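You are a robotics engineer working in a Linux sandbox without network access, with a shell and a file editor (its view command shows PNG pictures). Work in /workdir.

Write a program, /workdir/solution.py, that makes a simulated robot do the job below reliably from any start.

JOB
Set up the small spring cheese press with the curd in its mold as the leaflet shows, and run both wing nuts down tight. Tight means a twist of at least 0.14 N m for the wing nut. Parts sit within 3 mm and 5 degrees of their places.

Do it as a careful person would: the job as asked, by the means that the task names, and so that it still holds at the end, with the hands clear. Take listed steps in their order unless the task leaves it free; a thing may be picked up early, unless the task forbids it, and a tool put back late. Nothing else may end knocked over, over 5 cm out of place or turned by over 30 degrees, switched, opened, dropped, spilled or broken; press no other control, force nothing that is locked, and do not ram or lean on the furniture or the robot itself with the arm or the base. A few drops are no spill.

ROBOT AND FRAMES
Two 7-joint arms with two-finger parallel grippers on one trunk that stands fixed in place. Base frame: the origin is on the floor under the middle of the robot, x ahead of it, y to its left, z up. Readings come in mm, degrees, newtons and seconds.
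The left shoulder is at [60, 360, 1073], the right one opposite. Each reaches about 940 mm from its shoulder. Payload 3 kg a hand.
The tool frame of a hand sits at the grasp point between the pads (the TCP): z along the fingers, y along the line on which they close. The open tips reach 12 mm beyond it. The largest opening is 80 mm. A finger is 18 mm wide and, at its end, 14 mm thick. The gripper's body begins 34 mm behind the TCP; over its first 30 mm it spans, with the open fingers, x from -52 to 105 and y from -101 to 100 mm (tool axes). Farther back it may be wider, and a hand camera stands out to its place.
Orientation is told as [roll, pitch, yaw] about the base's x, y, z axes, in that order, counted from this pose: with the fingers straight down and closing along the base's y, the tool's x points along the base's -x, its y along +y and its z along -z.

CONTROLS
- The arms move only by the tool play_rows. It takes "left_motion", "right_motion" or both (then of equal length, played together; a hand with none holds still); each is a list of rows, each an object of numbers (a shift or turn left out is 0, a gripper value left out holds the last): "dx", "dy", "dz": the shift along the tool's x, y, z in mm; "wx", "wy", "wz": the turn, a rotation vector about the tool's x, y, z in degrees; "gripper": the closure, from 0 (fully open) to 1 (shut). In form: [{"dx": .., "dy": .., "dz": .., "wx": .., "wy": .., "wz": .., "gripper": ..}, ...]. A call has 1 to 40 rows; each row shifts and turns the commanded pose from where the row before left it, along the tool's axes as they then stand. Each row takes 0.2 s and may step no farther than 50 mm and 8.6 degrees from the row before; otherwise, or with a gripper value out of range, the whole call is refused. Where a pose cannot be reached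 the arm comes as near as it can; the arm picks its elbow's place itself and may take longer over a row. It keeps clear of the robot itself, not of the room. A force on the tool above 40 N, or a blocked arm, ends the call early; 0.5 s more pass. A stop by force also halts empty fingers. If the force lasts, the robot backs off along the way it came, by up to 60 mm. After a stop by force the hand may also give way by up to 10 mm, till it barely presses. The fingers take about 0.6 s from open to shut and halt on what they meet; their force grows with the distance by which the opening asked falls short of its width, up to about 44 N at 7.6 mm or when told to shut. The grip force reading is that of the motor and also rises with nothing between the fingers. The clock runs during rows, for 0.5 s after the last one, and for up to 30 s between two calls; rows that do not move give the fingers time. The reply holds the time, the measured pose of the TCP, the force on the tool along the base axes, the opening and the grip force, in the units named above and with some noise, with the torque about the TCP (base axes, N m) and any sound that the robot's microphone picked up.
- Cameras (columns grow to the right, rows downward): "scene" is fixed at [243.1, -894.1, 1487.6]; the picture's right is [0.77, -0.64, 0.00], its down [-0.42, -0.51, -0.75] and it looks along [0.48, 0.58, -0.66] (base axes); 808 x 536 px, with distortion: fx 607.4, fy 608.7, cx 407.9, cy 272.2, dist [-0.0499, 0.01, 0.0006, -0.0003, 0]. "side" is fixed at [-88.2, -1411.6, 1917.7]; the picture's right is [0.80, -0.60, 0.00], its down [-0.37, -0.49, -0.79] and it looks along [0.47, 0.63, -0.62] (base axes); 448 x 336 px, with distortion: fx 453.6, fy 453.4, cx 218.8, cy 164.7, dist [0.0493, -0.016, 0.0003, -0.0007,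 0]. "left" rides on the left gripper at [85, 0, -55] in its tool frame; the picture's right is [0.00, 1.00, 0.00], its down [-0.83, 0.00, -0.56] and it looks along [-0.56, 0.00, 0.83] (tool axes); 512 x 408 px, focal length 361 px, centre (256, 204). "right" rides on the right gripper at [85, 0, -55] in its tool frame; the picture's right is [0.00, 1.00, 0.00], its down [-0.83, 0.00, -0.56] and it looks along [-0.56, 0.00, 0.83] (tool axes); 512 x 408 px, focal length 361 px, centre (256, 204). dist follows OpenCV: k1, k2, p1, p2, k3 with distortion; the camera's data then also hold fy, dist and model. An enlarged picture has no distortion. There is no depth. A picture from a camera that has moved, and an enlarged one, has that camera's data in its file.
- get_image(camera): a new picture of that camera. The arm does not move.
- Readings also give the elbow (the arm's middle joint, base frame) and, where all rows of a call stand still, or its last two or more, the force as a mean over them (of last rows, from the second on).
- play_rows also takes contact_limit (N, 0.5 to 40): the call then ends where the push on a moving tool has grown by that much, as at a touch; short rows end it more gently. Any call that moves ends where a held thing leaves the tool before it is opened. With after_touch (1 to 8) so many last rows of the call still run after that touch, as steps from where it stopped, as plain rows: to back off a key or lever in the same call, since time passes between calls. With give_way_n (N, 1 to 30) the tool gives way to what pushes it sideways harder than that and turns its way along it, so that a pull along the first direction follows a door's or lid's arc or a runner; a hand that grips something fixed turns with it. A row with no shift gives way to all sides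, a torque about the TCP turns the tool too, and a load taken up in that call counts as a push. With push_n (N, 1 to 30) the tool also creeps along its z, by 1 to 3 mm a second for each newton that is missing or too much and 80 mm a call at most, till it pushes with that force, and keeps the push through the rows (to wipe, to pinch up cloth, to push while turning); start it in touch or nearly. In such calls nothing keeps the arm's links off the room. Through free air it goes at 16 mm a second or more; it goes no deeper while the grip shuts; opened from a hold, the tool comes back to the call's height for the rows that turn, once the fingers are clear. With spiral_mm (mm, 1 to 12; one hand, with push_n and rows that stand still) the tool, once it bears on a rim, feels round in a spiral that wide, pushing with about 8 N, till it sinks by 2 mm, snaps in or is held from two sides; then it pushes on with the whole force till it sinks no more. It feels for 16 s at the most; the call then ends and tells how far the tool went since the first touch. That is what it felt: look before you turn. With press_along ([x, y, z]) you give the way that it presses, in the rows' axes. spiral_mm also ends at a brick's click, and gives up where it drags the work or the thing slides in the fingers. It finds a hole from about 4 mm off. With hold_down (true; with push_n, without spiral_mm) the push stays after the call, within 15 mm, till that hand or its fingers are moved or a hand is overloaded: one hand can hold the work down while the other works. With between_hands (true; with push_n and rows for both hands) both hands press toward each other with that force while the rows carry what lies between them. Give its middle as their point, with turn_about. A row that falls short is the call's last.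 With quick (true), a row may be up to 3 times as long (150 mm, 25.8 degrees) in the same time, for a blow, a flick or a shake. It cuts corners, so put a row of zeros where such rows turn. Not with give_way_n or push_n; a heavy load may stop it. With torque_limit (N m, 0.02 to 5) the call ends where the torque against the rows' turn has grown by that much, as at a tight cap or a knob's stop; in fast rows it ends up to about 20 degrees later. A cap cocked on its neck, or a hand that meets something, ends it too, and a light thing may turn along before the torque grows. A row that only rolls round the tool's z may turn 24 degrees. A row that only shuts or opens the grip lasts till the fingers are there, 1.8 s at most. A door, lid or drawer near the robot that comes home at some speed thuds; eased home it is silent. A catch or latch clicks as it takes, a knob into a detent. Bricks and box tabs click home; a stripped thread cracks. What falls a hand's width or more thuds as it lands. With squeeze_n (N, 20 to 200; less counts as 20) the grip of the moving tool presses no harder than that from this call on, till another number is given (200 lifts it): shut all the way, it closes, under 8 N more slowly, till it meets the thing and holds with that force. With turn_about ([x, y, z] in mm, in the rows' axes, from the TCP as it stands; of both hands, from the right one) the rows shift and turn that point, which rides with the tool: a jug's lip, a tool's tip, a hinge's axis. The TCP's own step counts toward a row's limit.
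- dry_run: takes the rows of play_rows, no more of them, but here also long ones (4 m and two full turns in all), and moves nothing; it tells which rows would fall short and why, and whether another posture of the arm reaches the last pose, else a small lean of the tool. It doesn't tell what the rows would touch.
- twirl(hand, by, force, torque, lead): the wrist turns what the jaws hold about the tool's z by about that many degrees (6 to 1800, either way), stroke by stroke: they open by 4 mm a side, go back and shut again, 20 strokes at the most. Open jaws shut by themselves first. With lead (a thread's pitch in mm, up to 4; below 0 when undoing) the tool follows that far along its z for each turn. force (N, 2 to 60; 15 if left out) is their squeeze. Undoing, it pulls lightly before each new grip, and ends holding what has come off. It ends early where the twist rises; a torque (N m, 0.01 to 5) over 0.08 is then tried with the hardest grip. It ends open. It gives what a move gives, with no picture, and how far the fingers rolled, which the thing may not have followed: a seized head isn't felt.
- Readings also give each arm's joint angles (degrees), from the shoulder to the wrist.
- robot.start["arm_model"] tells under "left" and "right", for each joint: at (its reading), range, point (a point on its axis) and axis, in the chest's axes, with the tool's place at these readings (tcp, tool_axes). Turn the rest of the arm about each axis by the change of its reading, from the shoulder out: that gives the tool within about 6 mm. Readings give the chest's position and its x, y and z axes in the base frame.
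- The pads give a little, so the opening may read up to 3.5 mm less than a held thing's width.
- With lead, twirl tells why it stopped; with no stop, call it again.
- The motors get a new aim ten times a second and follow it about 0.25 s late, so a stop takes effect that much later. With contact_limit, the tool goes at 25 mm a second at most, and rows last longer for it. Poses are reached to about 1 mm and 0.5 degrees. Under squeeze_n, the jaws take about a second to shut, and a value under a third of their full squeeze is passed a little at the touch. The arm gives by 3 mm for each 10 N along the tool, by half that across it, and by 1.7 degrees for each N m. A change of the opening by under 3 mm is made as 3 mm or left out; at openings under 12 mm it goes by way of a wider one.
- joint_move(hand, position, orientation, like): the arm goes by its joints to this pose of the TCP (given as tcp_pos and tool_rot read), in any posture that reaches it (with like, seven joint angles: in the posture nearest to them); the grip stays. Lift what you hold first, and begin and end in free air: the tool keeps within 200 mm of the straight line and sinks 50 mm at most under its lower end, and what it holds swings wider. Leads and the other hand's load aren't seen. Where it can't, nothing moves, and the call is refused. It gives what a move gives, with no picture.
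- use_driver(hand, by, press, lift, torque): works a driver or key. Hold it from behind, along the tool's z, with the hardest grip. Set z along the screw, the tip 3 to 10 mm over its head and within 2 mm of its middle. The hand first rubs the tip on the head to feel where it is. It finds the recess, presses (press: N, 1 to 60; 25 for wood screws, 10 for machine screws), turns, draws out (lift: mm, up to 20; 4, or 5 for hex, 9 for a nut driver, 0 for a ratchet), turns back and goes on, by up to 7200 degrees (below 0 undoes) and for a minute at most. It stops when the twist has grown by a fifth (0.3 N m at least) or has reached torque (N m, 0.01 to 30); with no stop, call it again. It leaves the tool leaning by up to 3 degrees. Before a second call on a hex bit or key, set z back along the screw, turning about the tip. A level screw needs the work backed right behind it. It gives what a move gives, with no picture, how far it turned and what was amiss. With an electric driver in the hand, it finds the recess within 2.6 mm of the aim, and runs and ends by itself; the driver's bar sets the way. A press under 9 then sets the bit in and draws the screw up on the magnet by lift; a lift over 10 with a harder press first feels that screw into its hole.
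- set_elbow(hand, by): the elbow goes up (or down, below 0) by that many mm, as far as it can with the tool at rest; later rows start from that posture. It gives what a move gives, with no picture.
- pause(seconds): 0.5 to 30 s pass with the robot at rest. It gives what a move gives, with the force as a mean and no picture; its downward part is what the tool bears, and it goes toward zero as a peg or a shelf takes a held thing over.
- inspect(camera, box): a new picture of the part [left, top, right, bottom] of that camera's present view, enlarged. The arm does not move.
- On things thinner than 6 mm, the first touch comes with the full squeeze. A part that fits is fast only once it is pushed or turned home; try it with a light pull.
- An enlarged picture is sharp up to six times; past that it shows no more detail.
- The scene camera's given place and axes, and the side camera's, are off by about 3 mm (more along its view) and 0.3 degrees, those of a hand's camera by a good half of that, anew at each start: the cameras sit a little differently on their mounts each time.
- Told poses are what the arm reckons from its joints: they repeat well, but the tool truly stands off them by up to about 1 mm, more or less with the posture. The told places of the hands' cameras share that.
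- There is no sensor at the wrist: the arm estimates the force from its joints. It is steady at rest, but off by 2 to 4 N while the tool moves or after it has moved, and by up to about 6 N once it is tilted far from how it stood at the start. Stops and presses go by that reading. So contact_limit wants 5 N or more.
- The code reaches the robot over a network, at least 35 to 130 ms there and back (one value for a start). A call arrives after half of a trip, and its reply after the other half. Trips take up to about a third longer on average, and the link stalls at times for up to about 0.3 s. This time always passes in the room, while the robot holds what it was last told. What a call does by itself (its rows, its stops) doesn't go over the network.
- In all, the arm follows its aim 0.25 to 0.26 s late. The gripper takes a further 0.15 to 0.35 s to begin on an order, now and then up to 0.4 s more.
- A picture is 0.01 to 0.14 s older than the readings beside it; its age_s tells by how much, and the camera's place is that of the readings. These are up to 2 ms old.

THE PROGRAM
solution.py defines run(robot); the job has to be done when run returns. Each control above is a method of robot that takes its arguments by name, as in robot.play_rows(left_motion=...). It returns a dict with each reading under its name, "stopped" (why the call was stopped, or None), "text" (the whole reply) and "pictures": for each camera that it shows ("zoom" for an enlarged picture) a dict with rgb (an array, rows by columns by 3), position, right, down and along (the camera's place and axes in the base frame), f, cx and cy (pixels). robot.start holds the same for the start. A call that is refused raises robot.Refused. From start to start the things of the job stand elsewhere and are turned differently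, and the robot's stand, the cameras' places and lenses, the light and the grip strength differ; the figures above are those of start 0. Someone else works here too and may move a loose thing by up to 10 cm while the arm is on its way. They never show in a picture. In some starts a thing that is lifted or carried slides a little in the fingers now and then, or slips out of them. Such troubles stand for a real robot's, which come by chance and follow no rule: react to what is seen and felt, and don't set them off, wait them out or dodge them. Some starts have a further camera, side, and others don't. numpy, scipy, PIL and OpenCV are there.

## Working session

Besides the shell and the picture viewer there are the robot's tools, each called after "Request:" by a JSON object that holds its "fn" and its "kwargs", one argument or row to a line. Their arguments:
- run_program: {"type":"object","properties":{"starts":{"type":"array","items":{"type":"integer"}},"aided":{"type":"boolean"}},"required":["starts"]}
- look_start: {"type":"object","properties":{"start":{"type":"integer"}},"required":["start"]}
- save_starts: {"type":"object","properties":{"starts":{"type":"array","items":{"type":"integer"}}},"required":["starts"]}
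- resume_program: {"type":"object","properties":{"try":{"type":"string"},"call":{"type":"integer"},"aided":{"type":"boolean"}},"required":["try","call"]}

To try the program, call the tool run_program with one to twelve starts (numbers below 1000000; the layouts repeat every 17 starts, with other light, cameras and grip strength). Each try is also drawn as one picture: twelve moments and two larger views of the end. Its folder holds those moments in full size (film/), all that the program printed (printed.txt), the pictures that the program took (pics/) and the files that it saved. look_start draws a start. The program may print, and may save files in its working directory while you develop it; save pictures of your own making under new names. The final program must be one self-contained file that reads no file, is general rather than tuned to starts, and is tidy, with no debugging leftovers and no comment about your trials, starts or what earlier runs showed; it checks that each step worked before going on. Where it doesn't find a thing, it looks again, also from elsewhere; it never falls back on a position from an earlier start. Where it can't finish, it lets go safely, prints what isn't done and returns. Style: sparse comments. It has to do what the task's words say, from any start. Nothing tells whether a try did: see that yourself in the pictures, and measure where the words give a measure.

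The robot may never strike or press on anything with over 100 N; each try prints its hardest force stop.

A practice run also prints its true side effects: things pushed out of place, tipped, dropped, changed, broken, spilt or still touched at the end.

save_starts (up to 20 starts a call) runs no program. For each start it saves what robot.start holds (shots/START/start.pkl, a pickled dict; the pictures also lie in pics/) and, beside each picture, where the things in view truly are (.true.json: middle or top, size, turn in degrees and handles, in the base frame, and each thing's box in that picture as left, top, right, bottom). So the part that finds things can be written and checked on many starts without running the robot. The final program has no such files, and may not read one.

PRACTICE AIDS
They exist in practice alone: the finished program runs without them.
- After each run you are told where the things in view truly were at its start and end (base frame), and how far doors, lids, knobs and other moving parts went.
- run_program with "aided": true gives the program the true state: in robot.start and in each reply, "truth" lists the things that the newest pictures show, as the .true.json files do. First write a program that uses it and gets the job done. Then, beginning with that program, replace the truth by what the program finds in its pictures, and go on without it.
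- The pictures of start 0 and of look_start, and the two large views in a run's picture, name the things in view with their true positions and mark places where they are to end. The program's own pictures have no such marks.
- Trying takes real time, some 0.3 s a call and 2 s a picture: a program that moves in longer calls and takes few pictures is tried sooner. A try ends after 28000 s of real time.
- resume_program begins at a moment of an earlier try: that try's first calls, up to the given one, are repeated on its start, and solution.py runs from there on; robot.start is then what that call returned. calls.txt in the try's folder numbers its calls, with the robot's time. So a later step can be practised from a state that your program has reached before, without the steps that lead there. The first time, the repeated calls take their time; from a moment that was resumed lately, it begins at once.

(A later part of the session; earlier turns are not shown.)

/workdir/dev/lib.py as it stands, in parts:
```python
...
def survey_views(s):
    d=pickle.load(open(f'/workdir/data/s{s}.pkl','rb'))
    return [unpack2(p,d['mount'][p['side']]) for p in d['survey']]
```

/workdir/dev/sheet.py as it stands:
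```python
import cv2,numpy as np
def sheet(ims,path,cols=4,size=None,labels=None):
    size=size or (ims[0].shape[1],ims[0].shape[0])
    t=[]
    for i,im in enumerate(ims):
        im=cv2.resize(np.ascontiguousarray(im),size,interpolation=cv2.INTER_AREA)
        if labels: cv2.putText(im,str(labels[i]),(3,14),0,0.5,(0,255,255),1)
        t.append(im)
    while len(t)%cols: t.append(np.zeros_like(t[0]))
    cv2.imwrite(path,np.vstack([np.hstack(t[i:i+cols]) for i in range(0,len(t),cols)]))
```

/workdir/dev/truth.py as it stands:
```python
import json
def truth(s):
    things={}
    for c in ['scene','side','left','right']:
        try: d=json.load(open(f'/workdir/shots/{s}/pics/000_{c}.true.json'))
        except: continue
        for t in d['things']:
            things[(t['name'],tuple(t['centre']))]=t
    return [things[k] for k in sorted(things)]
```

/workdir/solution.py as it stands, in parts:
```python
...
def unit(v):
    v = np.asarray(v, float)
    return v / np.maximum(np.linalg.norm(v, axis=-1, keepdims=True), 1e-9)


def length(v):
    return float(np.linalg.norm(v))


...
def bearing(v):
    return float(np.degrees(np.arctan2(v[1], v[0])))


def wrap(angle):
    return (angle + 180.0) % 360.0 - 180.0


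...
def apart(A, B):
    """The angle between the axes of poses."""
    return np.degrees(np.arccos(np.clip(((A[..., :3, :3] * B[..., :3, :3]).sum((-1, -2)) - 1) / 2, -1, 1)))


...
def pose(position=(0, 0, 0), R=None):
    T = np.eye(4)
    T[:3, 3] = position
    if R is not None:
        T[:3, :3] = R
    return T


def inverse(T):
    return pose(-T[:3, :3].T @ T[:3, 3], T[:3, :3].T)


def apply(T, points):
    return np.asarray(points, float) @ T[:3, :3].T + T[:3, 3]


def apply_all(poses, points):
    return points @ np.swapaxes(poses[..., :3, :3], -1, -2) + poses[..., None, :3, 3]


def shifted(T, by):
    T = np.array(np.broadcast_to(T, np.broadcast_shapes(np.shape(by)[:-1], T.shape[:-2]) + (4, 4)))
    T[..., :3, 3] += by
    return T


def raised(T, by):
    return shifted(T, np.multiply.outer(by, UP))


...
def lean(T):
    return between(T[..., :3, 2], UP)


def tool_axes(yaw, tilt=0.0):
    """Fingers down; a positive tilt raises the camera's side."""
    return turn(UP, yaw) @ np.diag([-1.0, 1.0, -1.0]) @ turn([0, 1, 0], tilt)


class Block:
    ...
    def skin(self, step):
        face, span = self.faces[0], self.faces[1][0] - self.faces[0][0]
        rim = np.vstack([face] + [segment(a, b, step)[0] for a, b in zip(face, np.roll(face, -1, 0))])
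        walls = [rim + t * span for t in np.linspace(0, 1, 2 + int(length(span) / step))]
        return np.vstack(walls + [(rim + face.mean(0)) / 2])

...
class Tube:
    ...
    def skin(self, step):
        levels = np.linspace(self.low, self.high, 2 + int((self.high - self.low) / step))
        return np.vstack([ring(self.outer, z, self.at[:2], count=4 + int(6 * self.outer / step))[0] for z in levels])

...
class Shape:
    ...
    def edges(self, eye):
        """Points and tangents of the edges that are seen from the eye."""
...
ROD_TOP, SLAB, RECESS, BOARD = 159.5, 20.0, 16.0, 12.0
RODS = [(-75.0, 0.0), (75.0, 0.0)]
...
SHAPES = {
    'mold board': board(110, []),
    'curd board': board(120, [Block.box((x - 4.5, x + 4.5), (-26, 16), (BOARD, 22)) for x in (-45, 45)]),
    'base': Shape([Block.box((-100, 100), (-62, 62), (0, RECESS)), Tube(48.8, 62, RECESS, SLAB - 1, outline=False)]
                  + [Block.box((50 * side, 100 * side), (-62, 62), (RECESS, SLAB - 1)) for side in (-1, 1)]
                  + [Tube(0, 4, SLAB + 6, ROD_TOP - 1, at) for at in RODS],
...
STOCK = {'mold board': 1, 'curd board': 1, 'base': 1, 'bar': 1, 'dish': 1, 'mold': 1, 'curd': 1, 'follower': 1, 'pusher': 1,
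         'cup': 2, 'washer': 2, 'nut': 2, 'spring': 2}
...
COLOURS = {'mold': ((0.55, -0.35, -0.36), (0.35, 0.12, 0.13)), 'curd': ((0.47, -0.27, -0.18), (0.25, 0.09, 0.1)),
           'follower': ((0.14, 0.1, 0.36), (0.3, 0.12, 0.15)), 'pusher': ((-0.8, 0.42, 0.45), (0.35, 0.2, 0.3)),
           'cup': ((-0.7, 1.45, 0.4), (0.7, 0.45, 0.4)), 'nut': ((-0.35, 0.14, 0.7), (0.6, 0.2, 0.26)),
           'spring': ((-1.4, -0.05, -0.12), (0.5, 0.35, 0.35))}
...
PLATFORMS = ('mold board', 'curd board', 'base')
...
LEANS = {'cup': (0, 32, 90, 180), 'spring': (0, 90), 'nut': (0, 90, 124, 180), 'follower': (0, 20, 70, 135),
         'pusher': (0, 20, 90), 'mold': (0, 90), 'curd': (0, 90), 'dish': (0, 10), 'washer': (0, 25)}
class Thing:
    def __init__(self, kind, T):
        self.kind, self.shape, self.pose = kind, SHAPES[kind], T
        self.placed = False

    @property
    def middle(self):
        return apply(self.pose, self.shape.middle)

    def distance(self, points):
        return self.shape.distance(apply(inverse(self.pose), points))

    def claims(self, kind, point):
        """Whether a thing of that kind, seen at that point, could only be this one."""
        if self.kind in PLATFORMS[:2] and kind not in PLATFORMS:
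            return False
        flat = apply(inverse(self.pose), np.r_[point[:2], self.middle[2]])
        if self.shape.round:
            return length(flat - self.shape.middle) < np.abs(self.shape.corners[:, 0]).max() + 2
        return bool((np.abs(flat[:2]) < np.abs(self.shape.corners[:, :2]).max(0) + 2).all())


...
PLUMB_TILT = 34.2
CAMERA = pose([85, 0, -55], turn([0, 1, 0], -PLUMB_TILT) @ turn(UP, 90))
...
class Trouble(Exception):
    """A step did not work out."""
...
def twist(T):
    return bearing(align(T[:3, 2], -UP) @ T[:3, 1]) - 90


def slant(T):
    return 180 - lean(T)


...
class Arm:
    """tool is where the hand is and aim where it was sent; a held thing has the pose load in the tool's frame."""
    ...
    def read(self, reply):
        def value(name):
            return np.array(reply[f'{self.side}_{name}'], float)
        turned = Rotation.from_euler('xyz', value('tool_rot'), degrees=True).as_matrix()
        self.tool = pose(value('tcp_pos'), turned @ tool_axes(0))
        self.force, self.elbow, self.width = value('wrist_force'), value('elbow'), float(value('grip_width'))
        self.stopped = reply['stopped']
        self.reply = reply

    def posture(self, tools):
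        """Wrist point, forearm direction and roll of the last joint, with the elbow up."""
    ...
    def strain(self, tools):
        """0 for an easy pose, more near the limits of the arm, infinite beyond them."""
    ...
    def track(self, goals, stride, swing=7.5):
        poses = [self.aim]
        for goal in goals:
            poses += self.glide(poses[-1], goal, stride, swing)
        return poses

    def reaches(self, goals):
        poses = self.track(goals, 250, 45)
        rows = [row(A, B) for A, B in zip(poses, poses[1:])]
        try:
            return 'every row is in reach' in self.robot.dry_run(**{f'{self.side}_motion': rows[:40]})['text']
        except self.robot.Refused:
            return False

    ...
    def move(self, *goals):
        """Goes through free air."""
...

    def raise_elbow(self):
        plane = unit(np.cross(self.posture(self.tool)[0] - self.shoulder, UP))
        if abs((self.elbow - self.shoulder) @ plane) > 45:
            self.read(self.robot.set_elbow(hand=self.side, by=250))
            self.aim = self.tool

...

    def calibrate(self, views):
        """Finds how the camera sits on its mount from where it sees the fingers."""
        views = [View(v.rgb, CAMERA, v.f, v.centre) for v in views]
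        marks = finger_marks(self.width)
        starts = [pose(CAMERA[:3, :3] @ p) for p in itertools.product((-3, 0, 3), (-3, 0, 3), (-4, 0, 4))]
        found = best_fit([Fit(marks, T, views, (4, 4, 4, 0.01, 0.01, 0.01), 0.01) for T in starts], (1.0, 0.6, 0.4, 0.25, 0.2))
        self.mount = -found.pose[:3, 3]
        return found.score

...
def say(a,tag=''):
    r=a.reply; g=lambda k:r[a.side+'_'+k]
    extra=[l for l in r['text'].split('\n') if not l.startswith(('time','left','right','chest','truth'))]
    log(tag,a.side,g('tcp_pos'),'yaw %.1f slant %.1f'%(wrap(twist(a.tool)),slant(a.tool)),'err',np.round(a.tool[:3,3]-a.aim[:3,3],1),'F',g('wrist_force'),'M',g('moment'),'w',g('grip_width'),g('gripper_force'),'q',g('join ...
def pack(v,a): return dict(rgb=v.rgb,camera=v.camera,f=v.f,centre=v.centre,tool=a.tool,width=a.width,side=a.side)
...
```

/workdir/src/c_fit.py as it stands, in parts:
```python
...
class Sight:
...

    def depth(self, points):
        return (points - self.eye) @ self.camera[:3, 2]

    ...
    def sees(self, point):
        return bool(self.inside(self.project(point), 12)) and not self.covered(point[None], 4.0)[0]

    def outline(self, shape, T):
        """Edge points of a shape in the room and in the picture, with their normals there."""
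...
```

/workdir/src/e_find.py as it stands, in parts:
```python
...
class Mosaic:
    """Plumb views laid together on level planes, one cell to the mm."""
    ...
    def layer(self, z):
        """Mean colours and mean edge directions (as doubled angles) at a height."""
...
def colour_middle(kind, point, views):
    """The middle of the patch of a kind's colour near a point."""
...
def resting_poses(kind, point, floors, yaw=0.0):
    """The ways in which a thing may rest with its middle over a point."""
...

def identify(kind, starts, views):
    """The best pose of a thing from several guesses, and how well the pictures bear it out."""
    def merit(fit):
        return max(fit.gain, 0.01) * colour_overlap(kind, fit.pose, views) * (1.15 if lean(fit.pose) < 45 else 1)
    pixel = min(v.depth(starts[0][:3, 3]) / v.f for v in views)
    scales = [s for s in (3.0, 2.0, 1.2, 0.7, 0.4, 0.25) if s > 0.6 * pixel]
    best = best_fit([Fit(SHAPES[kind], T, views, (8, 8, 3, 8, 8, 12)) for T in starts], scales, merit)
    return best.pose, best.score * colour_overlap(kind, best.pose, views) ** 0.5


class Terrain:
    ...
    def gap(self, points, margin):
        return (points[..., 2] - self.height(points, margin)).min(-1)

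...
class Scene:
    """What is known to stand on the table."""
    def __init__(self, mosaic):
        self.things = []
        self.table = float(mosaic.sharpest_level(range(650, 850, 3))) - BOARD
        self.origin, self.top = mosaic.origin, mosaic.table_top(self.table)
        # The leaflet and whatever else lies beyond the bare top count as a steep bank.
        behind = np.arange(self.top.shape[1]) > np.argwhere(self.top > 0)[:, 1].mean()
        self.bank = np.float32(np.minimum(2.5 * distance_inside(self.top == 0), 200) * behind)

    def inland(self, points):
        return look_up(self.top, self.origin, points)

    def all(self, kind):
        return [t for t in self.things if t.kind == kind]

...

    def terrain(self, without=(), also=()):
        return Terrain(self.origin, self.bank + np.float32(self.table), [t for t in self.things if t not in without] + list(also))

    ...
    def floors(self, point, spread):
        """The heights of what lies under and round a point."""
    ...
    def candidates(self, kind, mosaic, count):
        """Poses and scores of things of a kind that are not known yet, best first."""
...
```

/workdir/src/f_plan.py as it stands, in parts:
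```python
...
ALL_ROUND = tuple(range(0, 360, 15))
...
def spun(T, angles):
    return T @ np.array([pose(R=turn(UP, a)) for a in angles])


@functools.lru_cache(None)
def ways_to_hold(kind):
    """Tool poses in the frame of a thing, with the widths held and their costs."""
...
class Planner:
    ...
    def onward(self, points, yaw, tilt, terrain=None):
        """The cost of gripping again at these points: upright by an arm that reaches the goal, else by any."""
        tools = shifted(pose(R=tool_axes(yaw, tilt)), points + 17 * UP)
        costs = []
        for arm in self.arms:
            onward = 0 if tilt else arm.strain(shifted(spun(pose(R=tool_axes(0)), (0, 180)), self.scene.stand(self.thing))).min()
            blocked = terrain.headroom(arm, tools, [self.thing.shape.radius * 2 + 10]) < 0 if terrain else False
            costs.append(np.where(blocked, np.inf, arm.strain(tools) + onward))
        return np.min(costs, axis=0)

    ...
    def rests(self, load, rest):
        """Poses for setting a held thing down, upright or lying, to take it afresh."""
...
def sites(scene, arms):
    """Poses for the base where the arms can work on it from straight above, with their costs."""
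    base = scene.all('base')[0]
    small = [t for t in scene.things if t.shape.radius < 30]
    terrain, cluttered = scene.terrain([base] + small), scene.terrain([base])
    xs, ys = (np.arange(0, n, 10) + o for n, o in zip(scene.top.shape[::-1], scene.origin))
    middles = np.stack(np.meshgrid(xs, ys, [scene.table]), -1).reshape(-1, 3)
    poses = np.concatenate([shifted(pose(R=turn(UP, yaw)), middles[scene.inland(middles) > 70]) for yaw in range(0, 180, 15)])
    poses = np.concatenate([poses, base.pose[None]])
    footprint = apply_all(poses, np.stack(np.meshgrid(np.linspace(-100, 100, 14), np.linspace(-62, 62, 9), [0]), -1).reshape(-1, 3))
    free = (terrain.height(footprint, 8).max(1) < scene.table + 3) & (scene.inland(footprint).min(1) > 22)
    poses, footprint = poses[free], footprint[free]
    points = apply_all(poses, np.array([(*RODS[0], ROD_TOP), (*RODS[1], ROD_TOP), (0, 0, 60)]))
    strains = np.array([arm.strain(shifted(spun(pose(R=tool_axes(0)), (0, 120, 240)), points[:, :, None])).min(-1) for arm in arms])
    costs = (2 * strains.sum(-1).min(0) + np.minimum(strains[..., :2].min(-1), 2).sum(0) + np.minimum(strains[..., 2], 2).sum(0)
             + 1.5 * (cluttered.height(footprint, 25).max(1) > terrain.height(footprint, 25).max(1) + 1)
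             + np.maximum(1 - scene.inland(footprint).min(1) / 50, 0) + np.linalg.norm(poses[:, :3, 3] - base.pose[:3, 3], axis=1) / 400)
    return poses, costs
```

```bash
cd /workdir; python3 - <<'E'
def sub(path,a,b):
    s=open(path).read(); assert s.count(a)==1,(path,a,s.count(a)); open(path,'w').write(s.replace(a,b))
f='src/f_plan.py'
sub(f,'''        costs = []
        for arm in self.arms:
            onward = 0 if tilt else arm.strain(shifted(spun(pose(R=tool_axes(0)), (0, 180)), self.scene.stand(self.thing))).min()
''','''        ends = [self.goal.poses[0]] if self.goal else [t.pose for t in self.scene.reserved]
        costs = []
        for arm in self.arms:
            onward = 0 if tilt else sum(plumb_strain(arm, T[:3, 3]) for T in ends)
''')
sub(f,'''@functools.lru_cache(None)
def ways_to_hold''','''def plumb_strain(arm, points):
    return arm.strain(shifted(spun(pose(R=tool_axes(0)), (0, 120, 240)), points[..., None, :])).min(-1)


@functools.lru_cache(None)
def ways_to_hold''')
sub(f,"np.array([arm.strain(shifted(spun(pose(R=tool_axes(0)), (0, 120, 240)), points[:, :, None])).min(-1) for arm in arms])","np.array([plumb_strain(arm, points) for arm in arms])")
e='src/e_find.py'
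sub(e,"        self.things = []\n","        self.things, self.reserved = [], []\n")
sub(e,'''    def terrain(self''','''    @property
    def base(self):
        return self.all('base')[0]

    def rod(self, index):
        return Thing('rod', self.base.pose @ pose([*RODS[index], ROD_TOP]))

    def move_press(self, move):
        for thing in self.things:
            if thing.placed or thing.kind == 'base':
                thing.pose = move @ thing.pose

    def terrain(self''')
sub(f,"base = scene.all('base')[0]","base = scene.base")
E
cat > src/g_look.py <<'EOF'


# ---------------------------------------------------------------- moving and looking

PARKING = {'left': (450, 450, 1080), 'right': (450, -450, 1080)}
SURVEY = {'left': (-30, 110, 250), 'right': (-170, -320, -470, -620)}
SURVEY_ROWS, SURVEY_HEIGHT = (670, 850), 1100
SURE, SEEN = 0.33, 0.25


class Lost(Trouble):
    """A thing is not where it was."""

    def __init__(self, thing):
        super().__init__(f'the {thing.kind} is not where it was')
        self.thing = thing


class Looker:
    """Moves the two hands over the table, one at a time, and keeps track of the things on it."""

    def __init__(self, robot):
        self.robot, self.scene = robot, None
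        self.arms = [Arm(robot, side) for side in ('left', 'right')]

    def park(self, arm):
        if length(arm.aim[:3, 3] - PARKING[arm.side]) > 10:
            self.go(arm, pose(PARKING[arm.side], tool_axes(0)))

    def travel(self, arm, goal):
        for other in self.arms:
            if other is not arm:
                self.park(other)
        self.go(arm, goal)

    def headroom(self, arm, tools, margin):
        terrain = self.scene.terrain(without=[arm.held])
        room = terrain.headroom(arm, tools, [arm.width], margin)
        if arm.held:
            room = np.minimum(room, terrain.gap(apply_all(tools @ arm.load, arm.held.shape.skin(8)), margin + 2))
        return room

    def over(self, arm, goals):
        """A way through the goals that rises over whatever stands between them."""
        if not self.scene:
            return goals
        line = np.array(arm.track(goals, 12, 5))
        room = self.headroom(arm, line, 10)
        if room.min() > 12:
            return goals
        level = (line[:, 2, 3] - room).max() + 18
        return [raised(T, max(level - T[2, 3], 0)) for T in [arm.aim] + goals] + goals[-1:]

    def go(self, arm, goal):
        easy = pose(np.r_[arm.shoulder[:2] + 620 * unit((goal[:3, 3] - arm.shoulder)[:2]), goal[2, 3] + 60], tool_axes(twist(goal)))
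        for goals in ([goal], [easy, goal], [pose(PARKING[arm.side], tool_axes(0)), goal]):
            way = self.over(arm, goals)
            if np.isfinite(arm.strain(np.array(arm.track(way, 40, 15)[3:-1] or way))).all() and arm.reaches(way):
                break
        else:
            way = self.over(arm, [goal])
            if not arm.reaches(way):
                arm.raise_elbow()
                raise Trouble('the arm finds no way there')
        arm.move(*way)
        arm.raise_elbow()

    def survey(self, near=None, shift=(0, 0)):
        """Plumb views of the whole table, or of the part near a point."""
        views = []
        for arm in self.arms:
            ys, (front, back) = SURVEY[arm.side], SURVEY_ROWS
            eyes = np.array([(front, y, SURVEY_HEIGHT) for y in ys] + [(back, y, SURVEY_HEIGHT) for y in ys[::-1]]) + np.r_[shift, 0]
            marks = []
            for eye in (e for e in eyes if near is None or length((e - near)[:2]) < 230):
                tools = np.array([pose(eye - R @ CAMERA[:3, 3], R) for R in (tool_axes(yaw, PLUMB_TILT) for yaw in ALL_ROUND)])
                self.travel(arm, tools[(3 * arm.strain(tools) + np.abs(arm.posture(tools)[2] - arm.posture(arm.tool)[2]) / 180).argmin()])
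                if not self.scene and len(marks) < 6:
                    marks += [arm.view(apply(arm.tool, [9, side * 48, 2]), 20) for side in (-1, 1)]
                views.append((arm, arm.view(), arm.mount))
            if marks:
                arm.calibrate(marks)
        for arm, view, mount in views:
            view.shift(view.camera[:3, :3] @ CAMERA[:3, :3].T @ (arm.mount - mount))
        return Mosaic([view for _, view, _ in views])

    def vantages(self, arm, thing, turns, covers):
        """The cost and the two tool poses, alike in their turn, that show a thing best from either side."""
        spots = np.array([(u * d, v * d, d) for d in np.add((100, 135, 185, 255), 1.2 * thing.shape.radius)
                          for u in (-0.36, -0.2, 0, 0.2, 0.36) for v in (-0.3, -0.1, 0.1)])
        tools = np.array([shifted(pose(thing.middle, R), -apply(CAMERA, spots) @ R.T) for R in turns])
        costs = arm.strain(tools) + spots[:, 2] / 130 + np.abs(spots[:, 1] / spots[:, 2] + 0.1)
        ok = np.isfinite(costs)
        costs[ok] += np.where(self.headroom(arm, tools[ok], 8) < 10, np.inf, 0)
        aside = np.outer((1, -1), 3 * spots[:, 0] / spots[:, 2])
        turning = apart(tools[:, 0], arm.tool) / 150
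        best = np.inf, []
        for i in np.argsort((costs[:, None] + aside).min(-1).sum(-1) + turning)[:3]:
            for j in np.flatnonzero(np.isfinite(costs[i])):
                sight = arm.sight(tools[i, j], covers)
                whole = thing.shape.edges(apply(inverse(thing.pose), sight.eye))[0]
                costs[i, j] += 5 * (1 - len(sight.outline(thing.shape, thing.pose)[0]) / len(whole)) ** 1.5
            total = (costs[i] + aside).min(-1).sum() + turning[i]
            if total < best[0]:
                best = total, sorted(tools[i, (costs[i] + aside).argmin(-1)], key=lambda T: length((T - arm.tool)[:3, 3]))
        return best

    def picture(self, arm, thing):
        return arm.view(thing.middle, 1.15 * thing.shape.radius + 12, self.scene.covers(thing.middle, [thing, arm.held]))

    def examine(self, thing, arm=None, axes=None):
        """Two close pictures of a thing, by the given arm and with its tool's axes as given if that can be."""
        covers = self.scene.covers(thing.middle, [thing] + [a.held for a in self.arms])
        cost, tools = self.vantages(arm, thing, [axes], covers) if arm else (np.inf, [])
        if cost > 8:
            turns = [tool_axes(yaw, tilt) for yaw in ALL_ROUND[::2] for tilt in (15, PLUMB_TILT)]
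            for other in [arm] if arm else self.arms:
                found = self.vantages(other, thing, turns, covers)
                extra = 2 + length((thing.middle - other.tool[:3, 3])[:2]) / 300
                if found[0] + extra < cost:
                    cost, tools, arm = found[0] + extra, found[1], other
        if not tools:
            raise Trouble(f'no hand can look at the {thing.kind}')
        views = []
        for tool in tools:
            self.travel(arm, tool)
            views.append(self.picture(arm, thing))
        return views

    def recognise(self, thing, views):
        """Finds in close pictures how a loose thing rests."""
        kind, middle = thing.kind, thing.middle
        starts = [shifted(thing.pose, (x, y, 0)) for x, y in itertools.product((0, -7, 7), repeat=2)]
        if kind in LEANS:
            point = colour_middle(kind, middle, views) if kind in COLOURS else middle
            starts += resting_poses(kind, point, np.unique(self.scene.floors(point, 0.6 * thing.shape.radius)))
        T, score = identify(kind, starts, views)
        if score < SEEN:
            raise Lost(thing)
        if kind == 'base':
            self.scene.move_press(T @ inverse(thing.pose))
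        thing.pose = T

    def take_stock(self, mosaic, kind):
        """Adds the things of a kind that show in a survey, and tells whether all are known now."""
        missing = STOCK[kind] - len(self.scene.all(kind))
        for T, score in self.scene.candidates(kind, mosaic, missing + 3):
            thing = Thing(kind, T)
            if missing and not any(t.claims(kind, thing.middle) for t in self.scene.things):
                self.scene.things.append(thing)
                try:
                    if score < SURE or kind in ('nut', 'spring'):
                        self.recognise(thing, self.examine(thing))
                    missing -= 1
                except Trouble:
                    self.scene.things.remove(thing)
        return not missing

    def search(self, kind, near=None):
        for where in ([{'near': near}] if near is not None else []) + [{}, {'shift': (-60, 70)}, {'shift': (25, -70)}]:
            if self.take_stock(self.survey(**where), kind):
                return
        raise Trouble(f'no {kind} is to be found')

    def look_round(self):
        mosaic = self.survey()
        self.scene = Scene(mosaic)
        for kind in STOCK:
            self.take_stock(mosaic, kind)
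            if kind in PLATFORMS and self.scene.all(kind):
                self.scene.table = float(np.mean([t.pose[2, 3] for t in self.scene.things]))
EOF
python3 - <<'E'
def sub(path,a,b):
    s=open(path).read(); assert s.count(a)==1,(path,a,s.count(a)); open(path,'w').write(s.replace(a,b))
sub('/workdir/src/c_fit.py','''    def depth(self, points):''','''    def shift(self, by):
        self.camera = shifted(self.camera, by)
        self.eye = self.camera[:3, 3]

    def depth(self, points):''')
E
cat > dev/tail.py <<'EOF'


# ---- development harness
import time,pickle,os,traceback
np.set_printoptions(precision=2,suppress=True,linewidth=200)
LOG=open('log.txt','w'); T0=time.time(); NOW=[0]; LAST=[None]; COUNT=[0]
def log(*a): print('%5.0f'%NOW[0],*a,file=LOG,flush=True)
def ps(T): return '%s y%.0f l%.1f'%(np.round(T[:3,3],1),bearing(T[:3,0]),lean(T))
def ts(T): return '%s y%.0f s%.1f'%(np.round(T[:3,3],1),wrap(twist(T)),slant(T))
def say(a,tag=''):
    r=a.reply; g=lambda k:r[a.side+'_'+k]
    extra=[l[:260] for l in r['text'].split('\n') if not l.startswith(('time','left','right','chest','truth'))]
    log('   ',tag,a.side[0],ts(a.tool),'err',np.round(a.tool[:3,3]-a.aim[:3,3],1),'F',g('wrist_force'),'M',g('moment')[2],'w',g('grip_width'),g('gripper_force'),'q',[int(v) for v in g('joint angles')],extra or '')
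def packv(v):
    cov=[(next((k for k,s in SHAPES.items() if s is sh),None) or float(2*np.abs(sh.corners[:,1]).min()),T,m) for sh,T,m in v.covers]
    return dict(png=cv2.imencode('.png',v.rgb)[1],camera=v.camera,f=v.f,centre=v.centre,covers=cov)
def dump(tag,**k):
    COUNT[0]+=1; os.makedirs('d',exist_ok=True)
    k['views']=[packv(v) for v in k['views']]
    pickle.dump(k,open('d/%03d_%s.pkl'%(COUNT[0],tag.replace(' ','')),'wb')); return COUNT[0]
def hook(cls,name):
    def deco(f):
        old=getattr(cls,name) if not isinstance(cls,dict) else cls[name]
        new=lambda *a,**k:f(old,*a,**k)
        if isinstance(cls,dict): cls[name]=new
        else: setattr(cls,name,new)
    return deco
@hook(Arm,'read')
def _(old,a,reply):
    old(a,reply); NOW[0]=reply['time']
    if reply['stopped']: say(a,'STOP')
@hook(Arm,'raise_elbow')
def _(old,a):
    t=NOW[0]; q=a.reply[a.side+'_joint angles']; old(a)
    if NOW[0]!=t: log('    elbow raised from',[int(v) for v in q],'to',[int(v) for v in a.reply[a.side+'_joint angles']])
@hook(Arm,'calibrate')
def _(old,a,views):
    s=old(a,views); log('calibrated',a.side,a.mount,'%.2f'%s,'offset',a.offset); return s
@hook(Arm,'reaches')
def _(old,a,goals):
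    ok=old(a,goals)
    if not ok: log('    no reach',a.side,[ts(g) for g in goals])
    return ok
@hook(globals(),'identify')
def _(old,kind,starts,views):
    LAST[0]=old(kind,starts,views); return LAST[0]
@hook(Looker,'recognise')
def _(old,w,thing,views,*a,**k):
    before=thing.pose
    try: return old(w,thing,views,*a,**k)
    finally:
        T,s=LAST[0]; n=dump('rec_'+thing.kind,kind=thing.kind,before=before,pose=T,score=s,views=views,things=[(t.kind,t.pose) for t in w.scene.things],table=w.scene.table)
        log('  recognise #%d'%n,thing.kind,'%.2f'%s,ps(T),'mid',np.round(apply(T,thing.shape.middle),1),'moved',np.round(apply(T,thing.shape.middle)-apply(before,thing.shape.middle),1))
@hook(Looker,'look_round')
def _(old,w):
    old(w); log('table %.1f'%w.scene.table,'real %.0f'%(time.time()-T0))
    for t in w.scene.things: log('  have',t.kind,np.round(t.middle),'l%.0f y%.0f'%(lean(t.pose),bearing(t.pose[:3,0])))
@hook(Looker,'search')
def _(old,w,kind,near=None):
    log('SEARCH',kind,near); return old(w,kind,near)
EOF
cat > dev/mk.sh <<'EOF'
# usage: sh dev/mk.sh [extra files...] ; stdin is appended
cat /workdir/src/[a-y]_*.py /workdir/dev/tail.py "$@" - > /workdir/solution.py; python3 -m py_compile /workdir/solution.py
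EOF
sh dev/mk.sh <<'EOF'
def run(robot):
    w=Looker(robot)
    try:
        w.look_round()
        for t in list(w.scene.things):
            if t.kind not in ('nut','spring') and 'board' not in t.kind:
                try: w.recognise(t,w.examine(t))
                except Trouble as e: log('TROUBLE',e)
    except Exception: log(traceback.format_exc())
    print('real %.0f'%(time.time()-T0))
EOF
```

```text
(no output)
```

Request:
{"fn": "run_program", "kwargs": {
  "starts": [9]
}}

```text
start 9: the program ran to its end; ended at 192 s after 165 calls; force stops 0; side effects: none; picture: runs/013_start9/film.png
truly, at the start (base frame, mm): spring press base middle [829.0, -213.0, 825.0], turned 150.0 degrees; whey dish middle [823.0, 155.0, 768.0], turned -123.0 degrees; cheese mold middle [748.0, 24.0, 787.0], turned 111.0 degrees; drained curd middle [839.0, -385.0, 778.0], turned -90.0 degrees; maple follower middle [904.0, -431.0, 767.0], turned -1.0 degrees; walnut pusher middle [923.0, -539.0, 760.0], turned -24.0 degrees; oak crossbar middle [755.0, -465.0, 774.0], turned -90.0 degrees; spring cup middle [639.0, 206.0, 756.0], turned 96.0 degrees; press spring middle [723.0, 199.0, 771.0], turned 121.0 degrees; wide washer middle [685.0, 55.0, 766.0], turned -90.0 degrees; spring cup middle [645.0, -394.0, 762.0], turned 142.0 degrees; press spring middle [649.0, -629.0, 759.0], turned 172.0 degrees; wide washer middle [685.0, -495.0, 766.0], turned -90.0 degrees; wing nut middle [750.0, -45.0, 765.0], turned 4.0 degrees; wing nut middle [625.0, -561.0, 753.0], turned -61.0 degrees; cheese mold board middle [760.0, 85.0, 758.0], turned -90.0 degrees
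truly, at the end (base frame, mm): spring press base middle [829.0, -213.0, 825.0], turned 150.0 degrees; whey dish middle [823.0, 155.0, 768.0], turned -123.0 degrees; cheese mold middle [748.0, 24.0, 787.0], turned 111.0 degrees; drained curd middle [839.0, -385.0, 778.0], turned -90.0 degrees; maple follower middle [904.0, -431.0, 767.0], turned -1.0 degrees; walnut pusher middle [923.0, -539.0, 760.0], turned -24.0 degrees; oak crossbar middle [755.0, -465.0, 774.0], turned -90.0 degrees; spring cup middle [639.0, 206.0, 756.0], turned 96.0 degrees; press spring middle [723.0, 199.0, 771.0], turned 121.0 degrees; wide washer middle [685.0, 55.0, 766.0], turned -90.0 degrees; spring cup middle [645.0, -394.0, 762.0], turned 142.0 degrees; press spring middle [649.0, -629.0, 759.0], turned 172.0 degrees; wide washer middle [685.0, -495.0, 766.0], turned -90.0 degrees; wing nut middle [750.0, -45.0, 765.0], turned 4.0 degrees; wing nut middle [625.0, -561.0, 753.0], turned -61.0 degrees; curd board middle [760.0, -465.0, 758.0], turned -90.0 degrees
real 187
```

```bash
cd /workdir; cut -c1-220 runs/013_start9/log.txt
```

```text
   22 calibrated left [ 1.22 -1.1  -1.3 ] 0.87 offset [-0.06 -0.03 -0.45]
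   48 calibrated right [ 4.49 -1.2  -2.61] 0.77 offset [-0.33 -0.35  0.3 ]
   68     elbow raised from [14, 60, 27, 64, -44, 57, -98] to [16, 59, 24, 64, -41, 56, -99]
   71     elbow raised from [7, 46, 22, 95, -45, 40, -92] to [14, 44, 13, 95, -36, 37, -97]
   71   recognise #1 nut 0.61 [749.  -35.  765.7] y4 l90.1 mid [749.6 -45.3 765.7] moved [0.2 0.5 0.9]
   79   recognise #2 nut 0.57 [ 633.6 -557.2  754.3] y-61 l90.1 mid [ 624.6 -562.3  754.3] moved [-0.5 -1.4 -0.4]
   84   recognise #3 spring 0.42 [ 648.5 -629.3  744.1] y0 l0.1 mid [ 648.4 -629.3  758.1] moved [-0.6  1.  -3.2]
   90   recognise #4 spring 0.17 [ 828.4 -688.4  747.2] y13 l85.2 mid [ 831.7 -702.   748.4] moved [ 1.4  2.4 -2.9]
   90 table 746.3 real 102
   90   have curd board [ 760. -466.  758.] l0 y-90
   90   have mold board [760.  83. 758.] l0 y-90
   90   have base [ 828. -214.  828.] l0 y-30
   90   have bar [ 754. -465.  775.] l2 y-90
   90   have dish [823. 154. 772.] l1 y-180
   90   have mold [748.  23. 788.] l0 y-0
   90   have curd [ 839. -386.  779.] l3 y0
   90   have follower [ 903. -432.  768.] l15 y116
   90   have pusher [ 922. -540.  759.] l1 y-0
   90   have cup [639. 204. 757.] l35 y-107
   90   have cup [ 645. -395.  765.] l4 y-0
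   90   have washer [685.  54. 767.] l1 y0
   90   have washer [ 685. -496.  768.] l5 y0
   90   have nut [750. -45. 766.] l90 y4
   90   have nut [ 625. -562.  754.] l90 y-61
   90   have spring [ 648. -629.  758.] l0 y0
   97   recognise #5 base 0.49 [ 827.4 -213.9  748.4] y-30 l0.2 mid [ 827.6 -213.6  827.7] moved [-0.1  0.  -0.1]
  102   recognise #6 bar 0.47 [ 753.9 -465.   768.2] y-90 l0.3 mid [ 753.9 -464.9  774.7] moved [-0.4  0.1 -0.2]
  115   recognise #7 dish 0.58 [822.6 154.  759.5] y-0 l0.2 mid [822.6 154.1 770.5] moved [-0.1 -0.2 -1.2]
  120   recognise #8 mold 0.46 [747.8  23.2 758.9] y0 l0.1 mid [747.7  23.2 788.9] moved [-0.2  0.6  0.4]
  133   recognise #9 curd 0.58 [ 838.6 -386.7  757. ] y-0 l0.6 mid [ 838.4 -386.6  778. ] moved [-0.4 -0.5 -0.6]
  145   recognise #10 follower 0.49 [ 899.7 -431.9  752.8] y115 l15.6 mid [ 903.9 -431.8  767.7] moved [ 0.8  0.3 -0.5]
  150   recognise #11 pusher 0.52 [ 921.8 -539.9  745.4] y-0 l0.3 mid [ 921.9 -539.9  760.4] moved [-0.5 -0.4  1.6]
  162   recognise #12 cup 0.80 [642.  205.1 752.7] y-106 l33.3 mid [639.  205.2 757.3] moved [-0.5  1.   0.5]
  171   recognise #13 cup 0.71 [ 644.7 -394.9  757.5] y0 l0.3 mid [ 644.7 -394.9  763. ] moved [-0.6 -0.2 -2.1]
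  181   recognise #14 washer 0.92 [684.7  54.5 766.1] y0 l0.7 mid [684.7  54.5 767.3] moved [-0.2  0.8  0.5]
  192   recognise #15 washer 0.74 [ 684.5 -495.9  765.7] y0 l0.2 mid [ 684.5 -495.9  767. ] moved [-0.3 -0.3 -1.4]
```

```bash
cd /workdir; cat > /tmp/v.py <<'E'
import sys; sys.path.insert(0,'/workdir/dev')
from lib import *
np.set_printoptions(precision=2,suppress=True)
for s in (9,1,5,13):
    m=Mosaic(survey_views(s)); sc=Scene(m); sc.table=745
    print(s,[(p[:2].round(),round(float(st),2),int(sc.inland(p)),sum(v.sees(p) for v in m.views)) for p,_,_,st in itertools.islice(m.spots('spring',745),7)])
    for t in truth(s):
        if 'press spring' in t['name']:
            c=np.array(t['centre']); L=m.layer(768)[...,:3]; x,y=(c[:2]-m.origin).astype(int)
            p=L[y-12:y+13,x-12:x+13].reshape(-1,3); p=p[np.argsort(p[:,0])[:200]]; print('  ',c,p.mean(0))
E
python3 /tmp/v.py
```

```text
9 [(array([724., 198.]), 0.4, 177, 4), (array([ 521., -463.]), 0.36, 0, 2), (array([ 650., -629.]), 0.33, 105, 3), (array([ 499., -481.]), 0.33, 0, 2), (array([ 523., -143.]), 0.28, 0, 3), (array([ 499., -374.]), 0.27, 0, 2), (array([520., -96.]), 0.27, 0, 2)]
   [ 649. -629.  759.] [-1.01 -0.02 -0.03]
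   [723. 199. 771.] [-1.23 -0.04 -0.22]
1 [(array([635., 225.]), 0.41, 92, 3), (array([ 499., -475.]), 0.35, 0, 2), (array([ 916., -485.]), 0.34, 105, 3), (array([ 499., -376.]), 0.3, 0, 2), (array([499., 240.]), 0.3, 0, 1), (array([ 652., -388.]), 0.29, 107, 2), (array([ 523., -349.]), 0.29, 0, 2)]
   [633. 224. 759.] [-1.32 -0.05 -0.16]
   [ 653. -388.  771.] [-1.04 -0.12 -0.11]
5 [(array([662., 136.]), 0.36, 115, 4), (array([ 672., -624.]), 0.35, 127, 3), (array([ 499., -488.]), 0.31, 0, 2), (array([ 524., -359.]), 0.28, 0, 2), (array([ 527., -143.]), 0.27, 0, 2), (array([ 527., -251.]), 0.27, 0, 2), (array([499., 223.]), 0.27, 0, 1)]
   [662. 138. 771.] [-1.19  0.14  0.04]
   [ 670. -624.  759.] [-1.35  0.14  0.14]
13 [(array([695., 214.]), 0.38, 151, 3), (array([ 622., -525.]), 0.37, 79, 2), (array([527., -44.]), 0.32, 0, 2), (array([ 530., -149.]), 0.29, 0, 2), (array([499., -91.]), 0.25, 0, 1), (array([ 499., -188.]), 0.23, 0, 1), (array([ 499., -290.]), 0.23, 0, 2)]
   [ 621. -524.  759.] [-1.3   0.08  0.1 ]
   [695. 211. 771.] [-1.12  0.01 -0.01]
```

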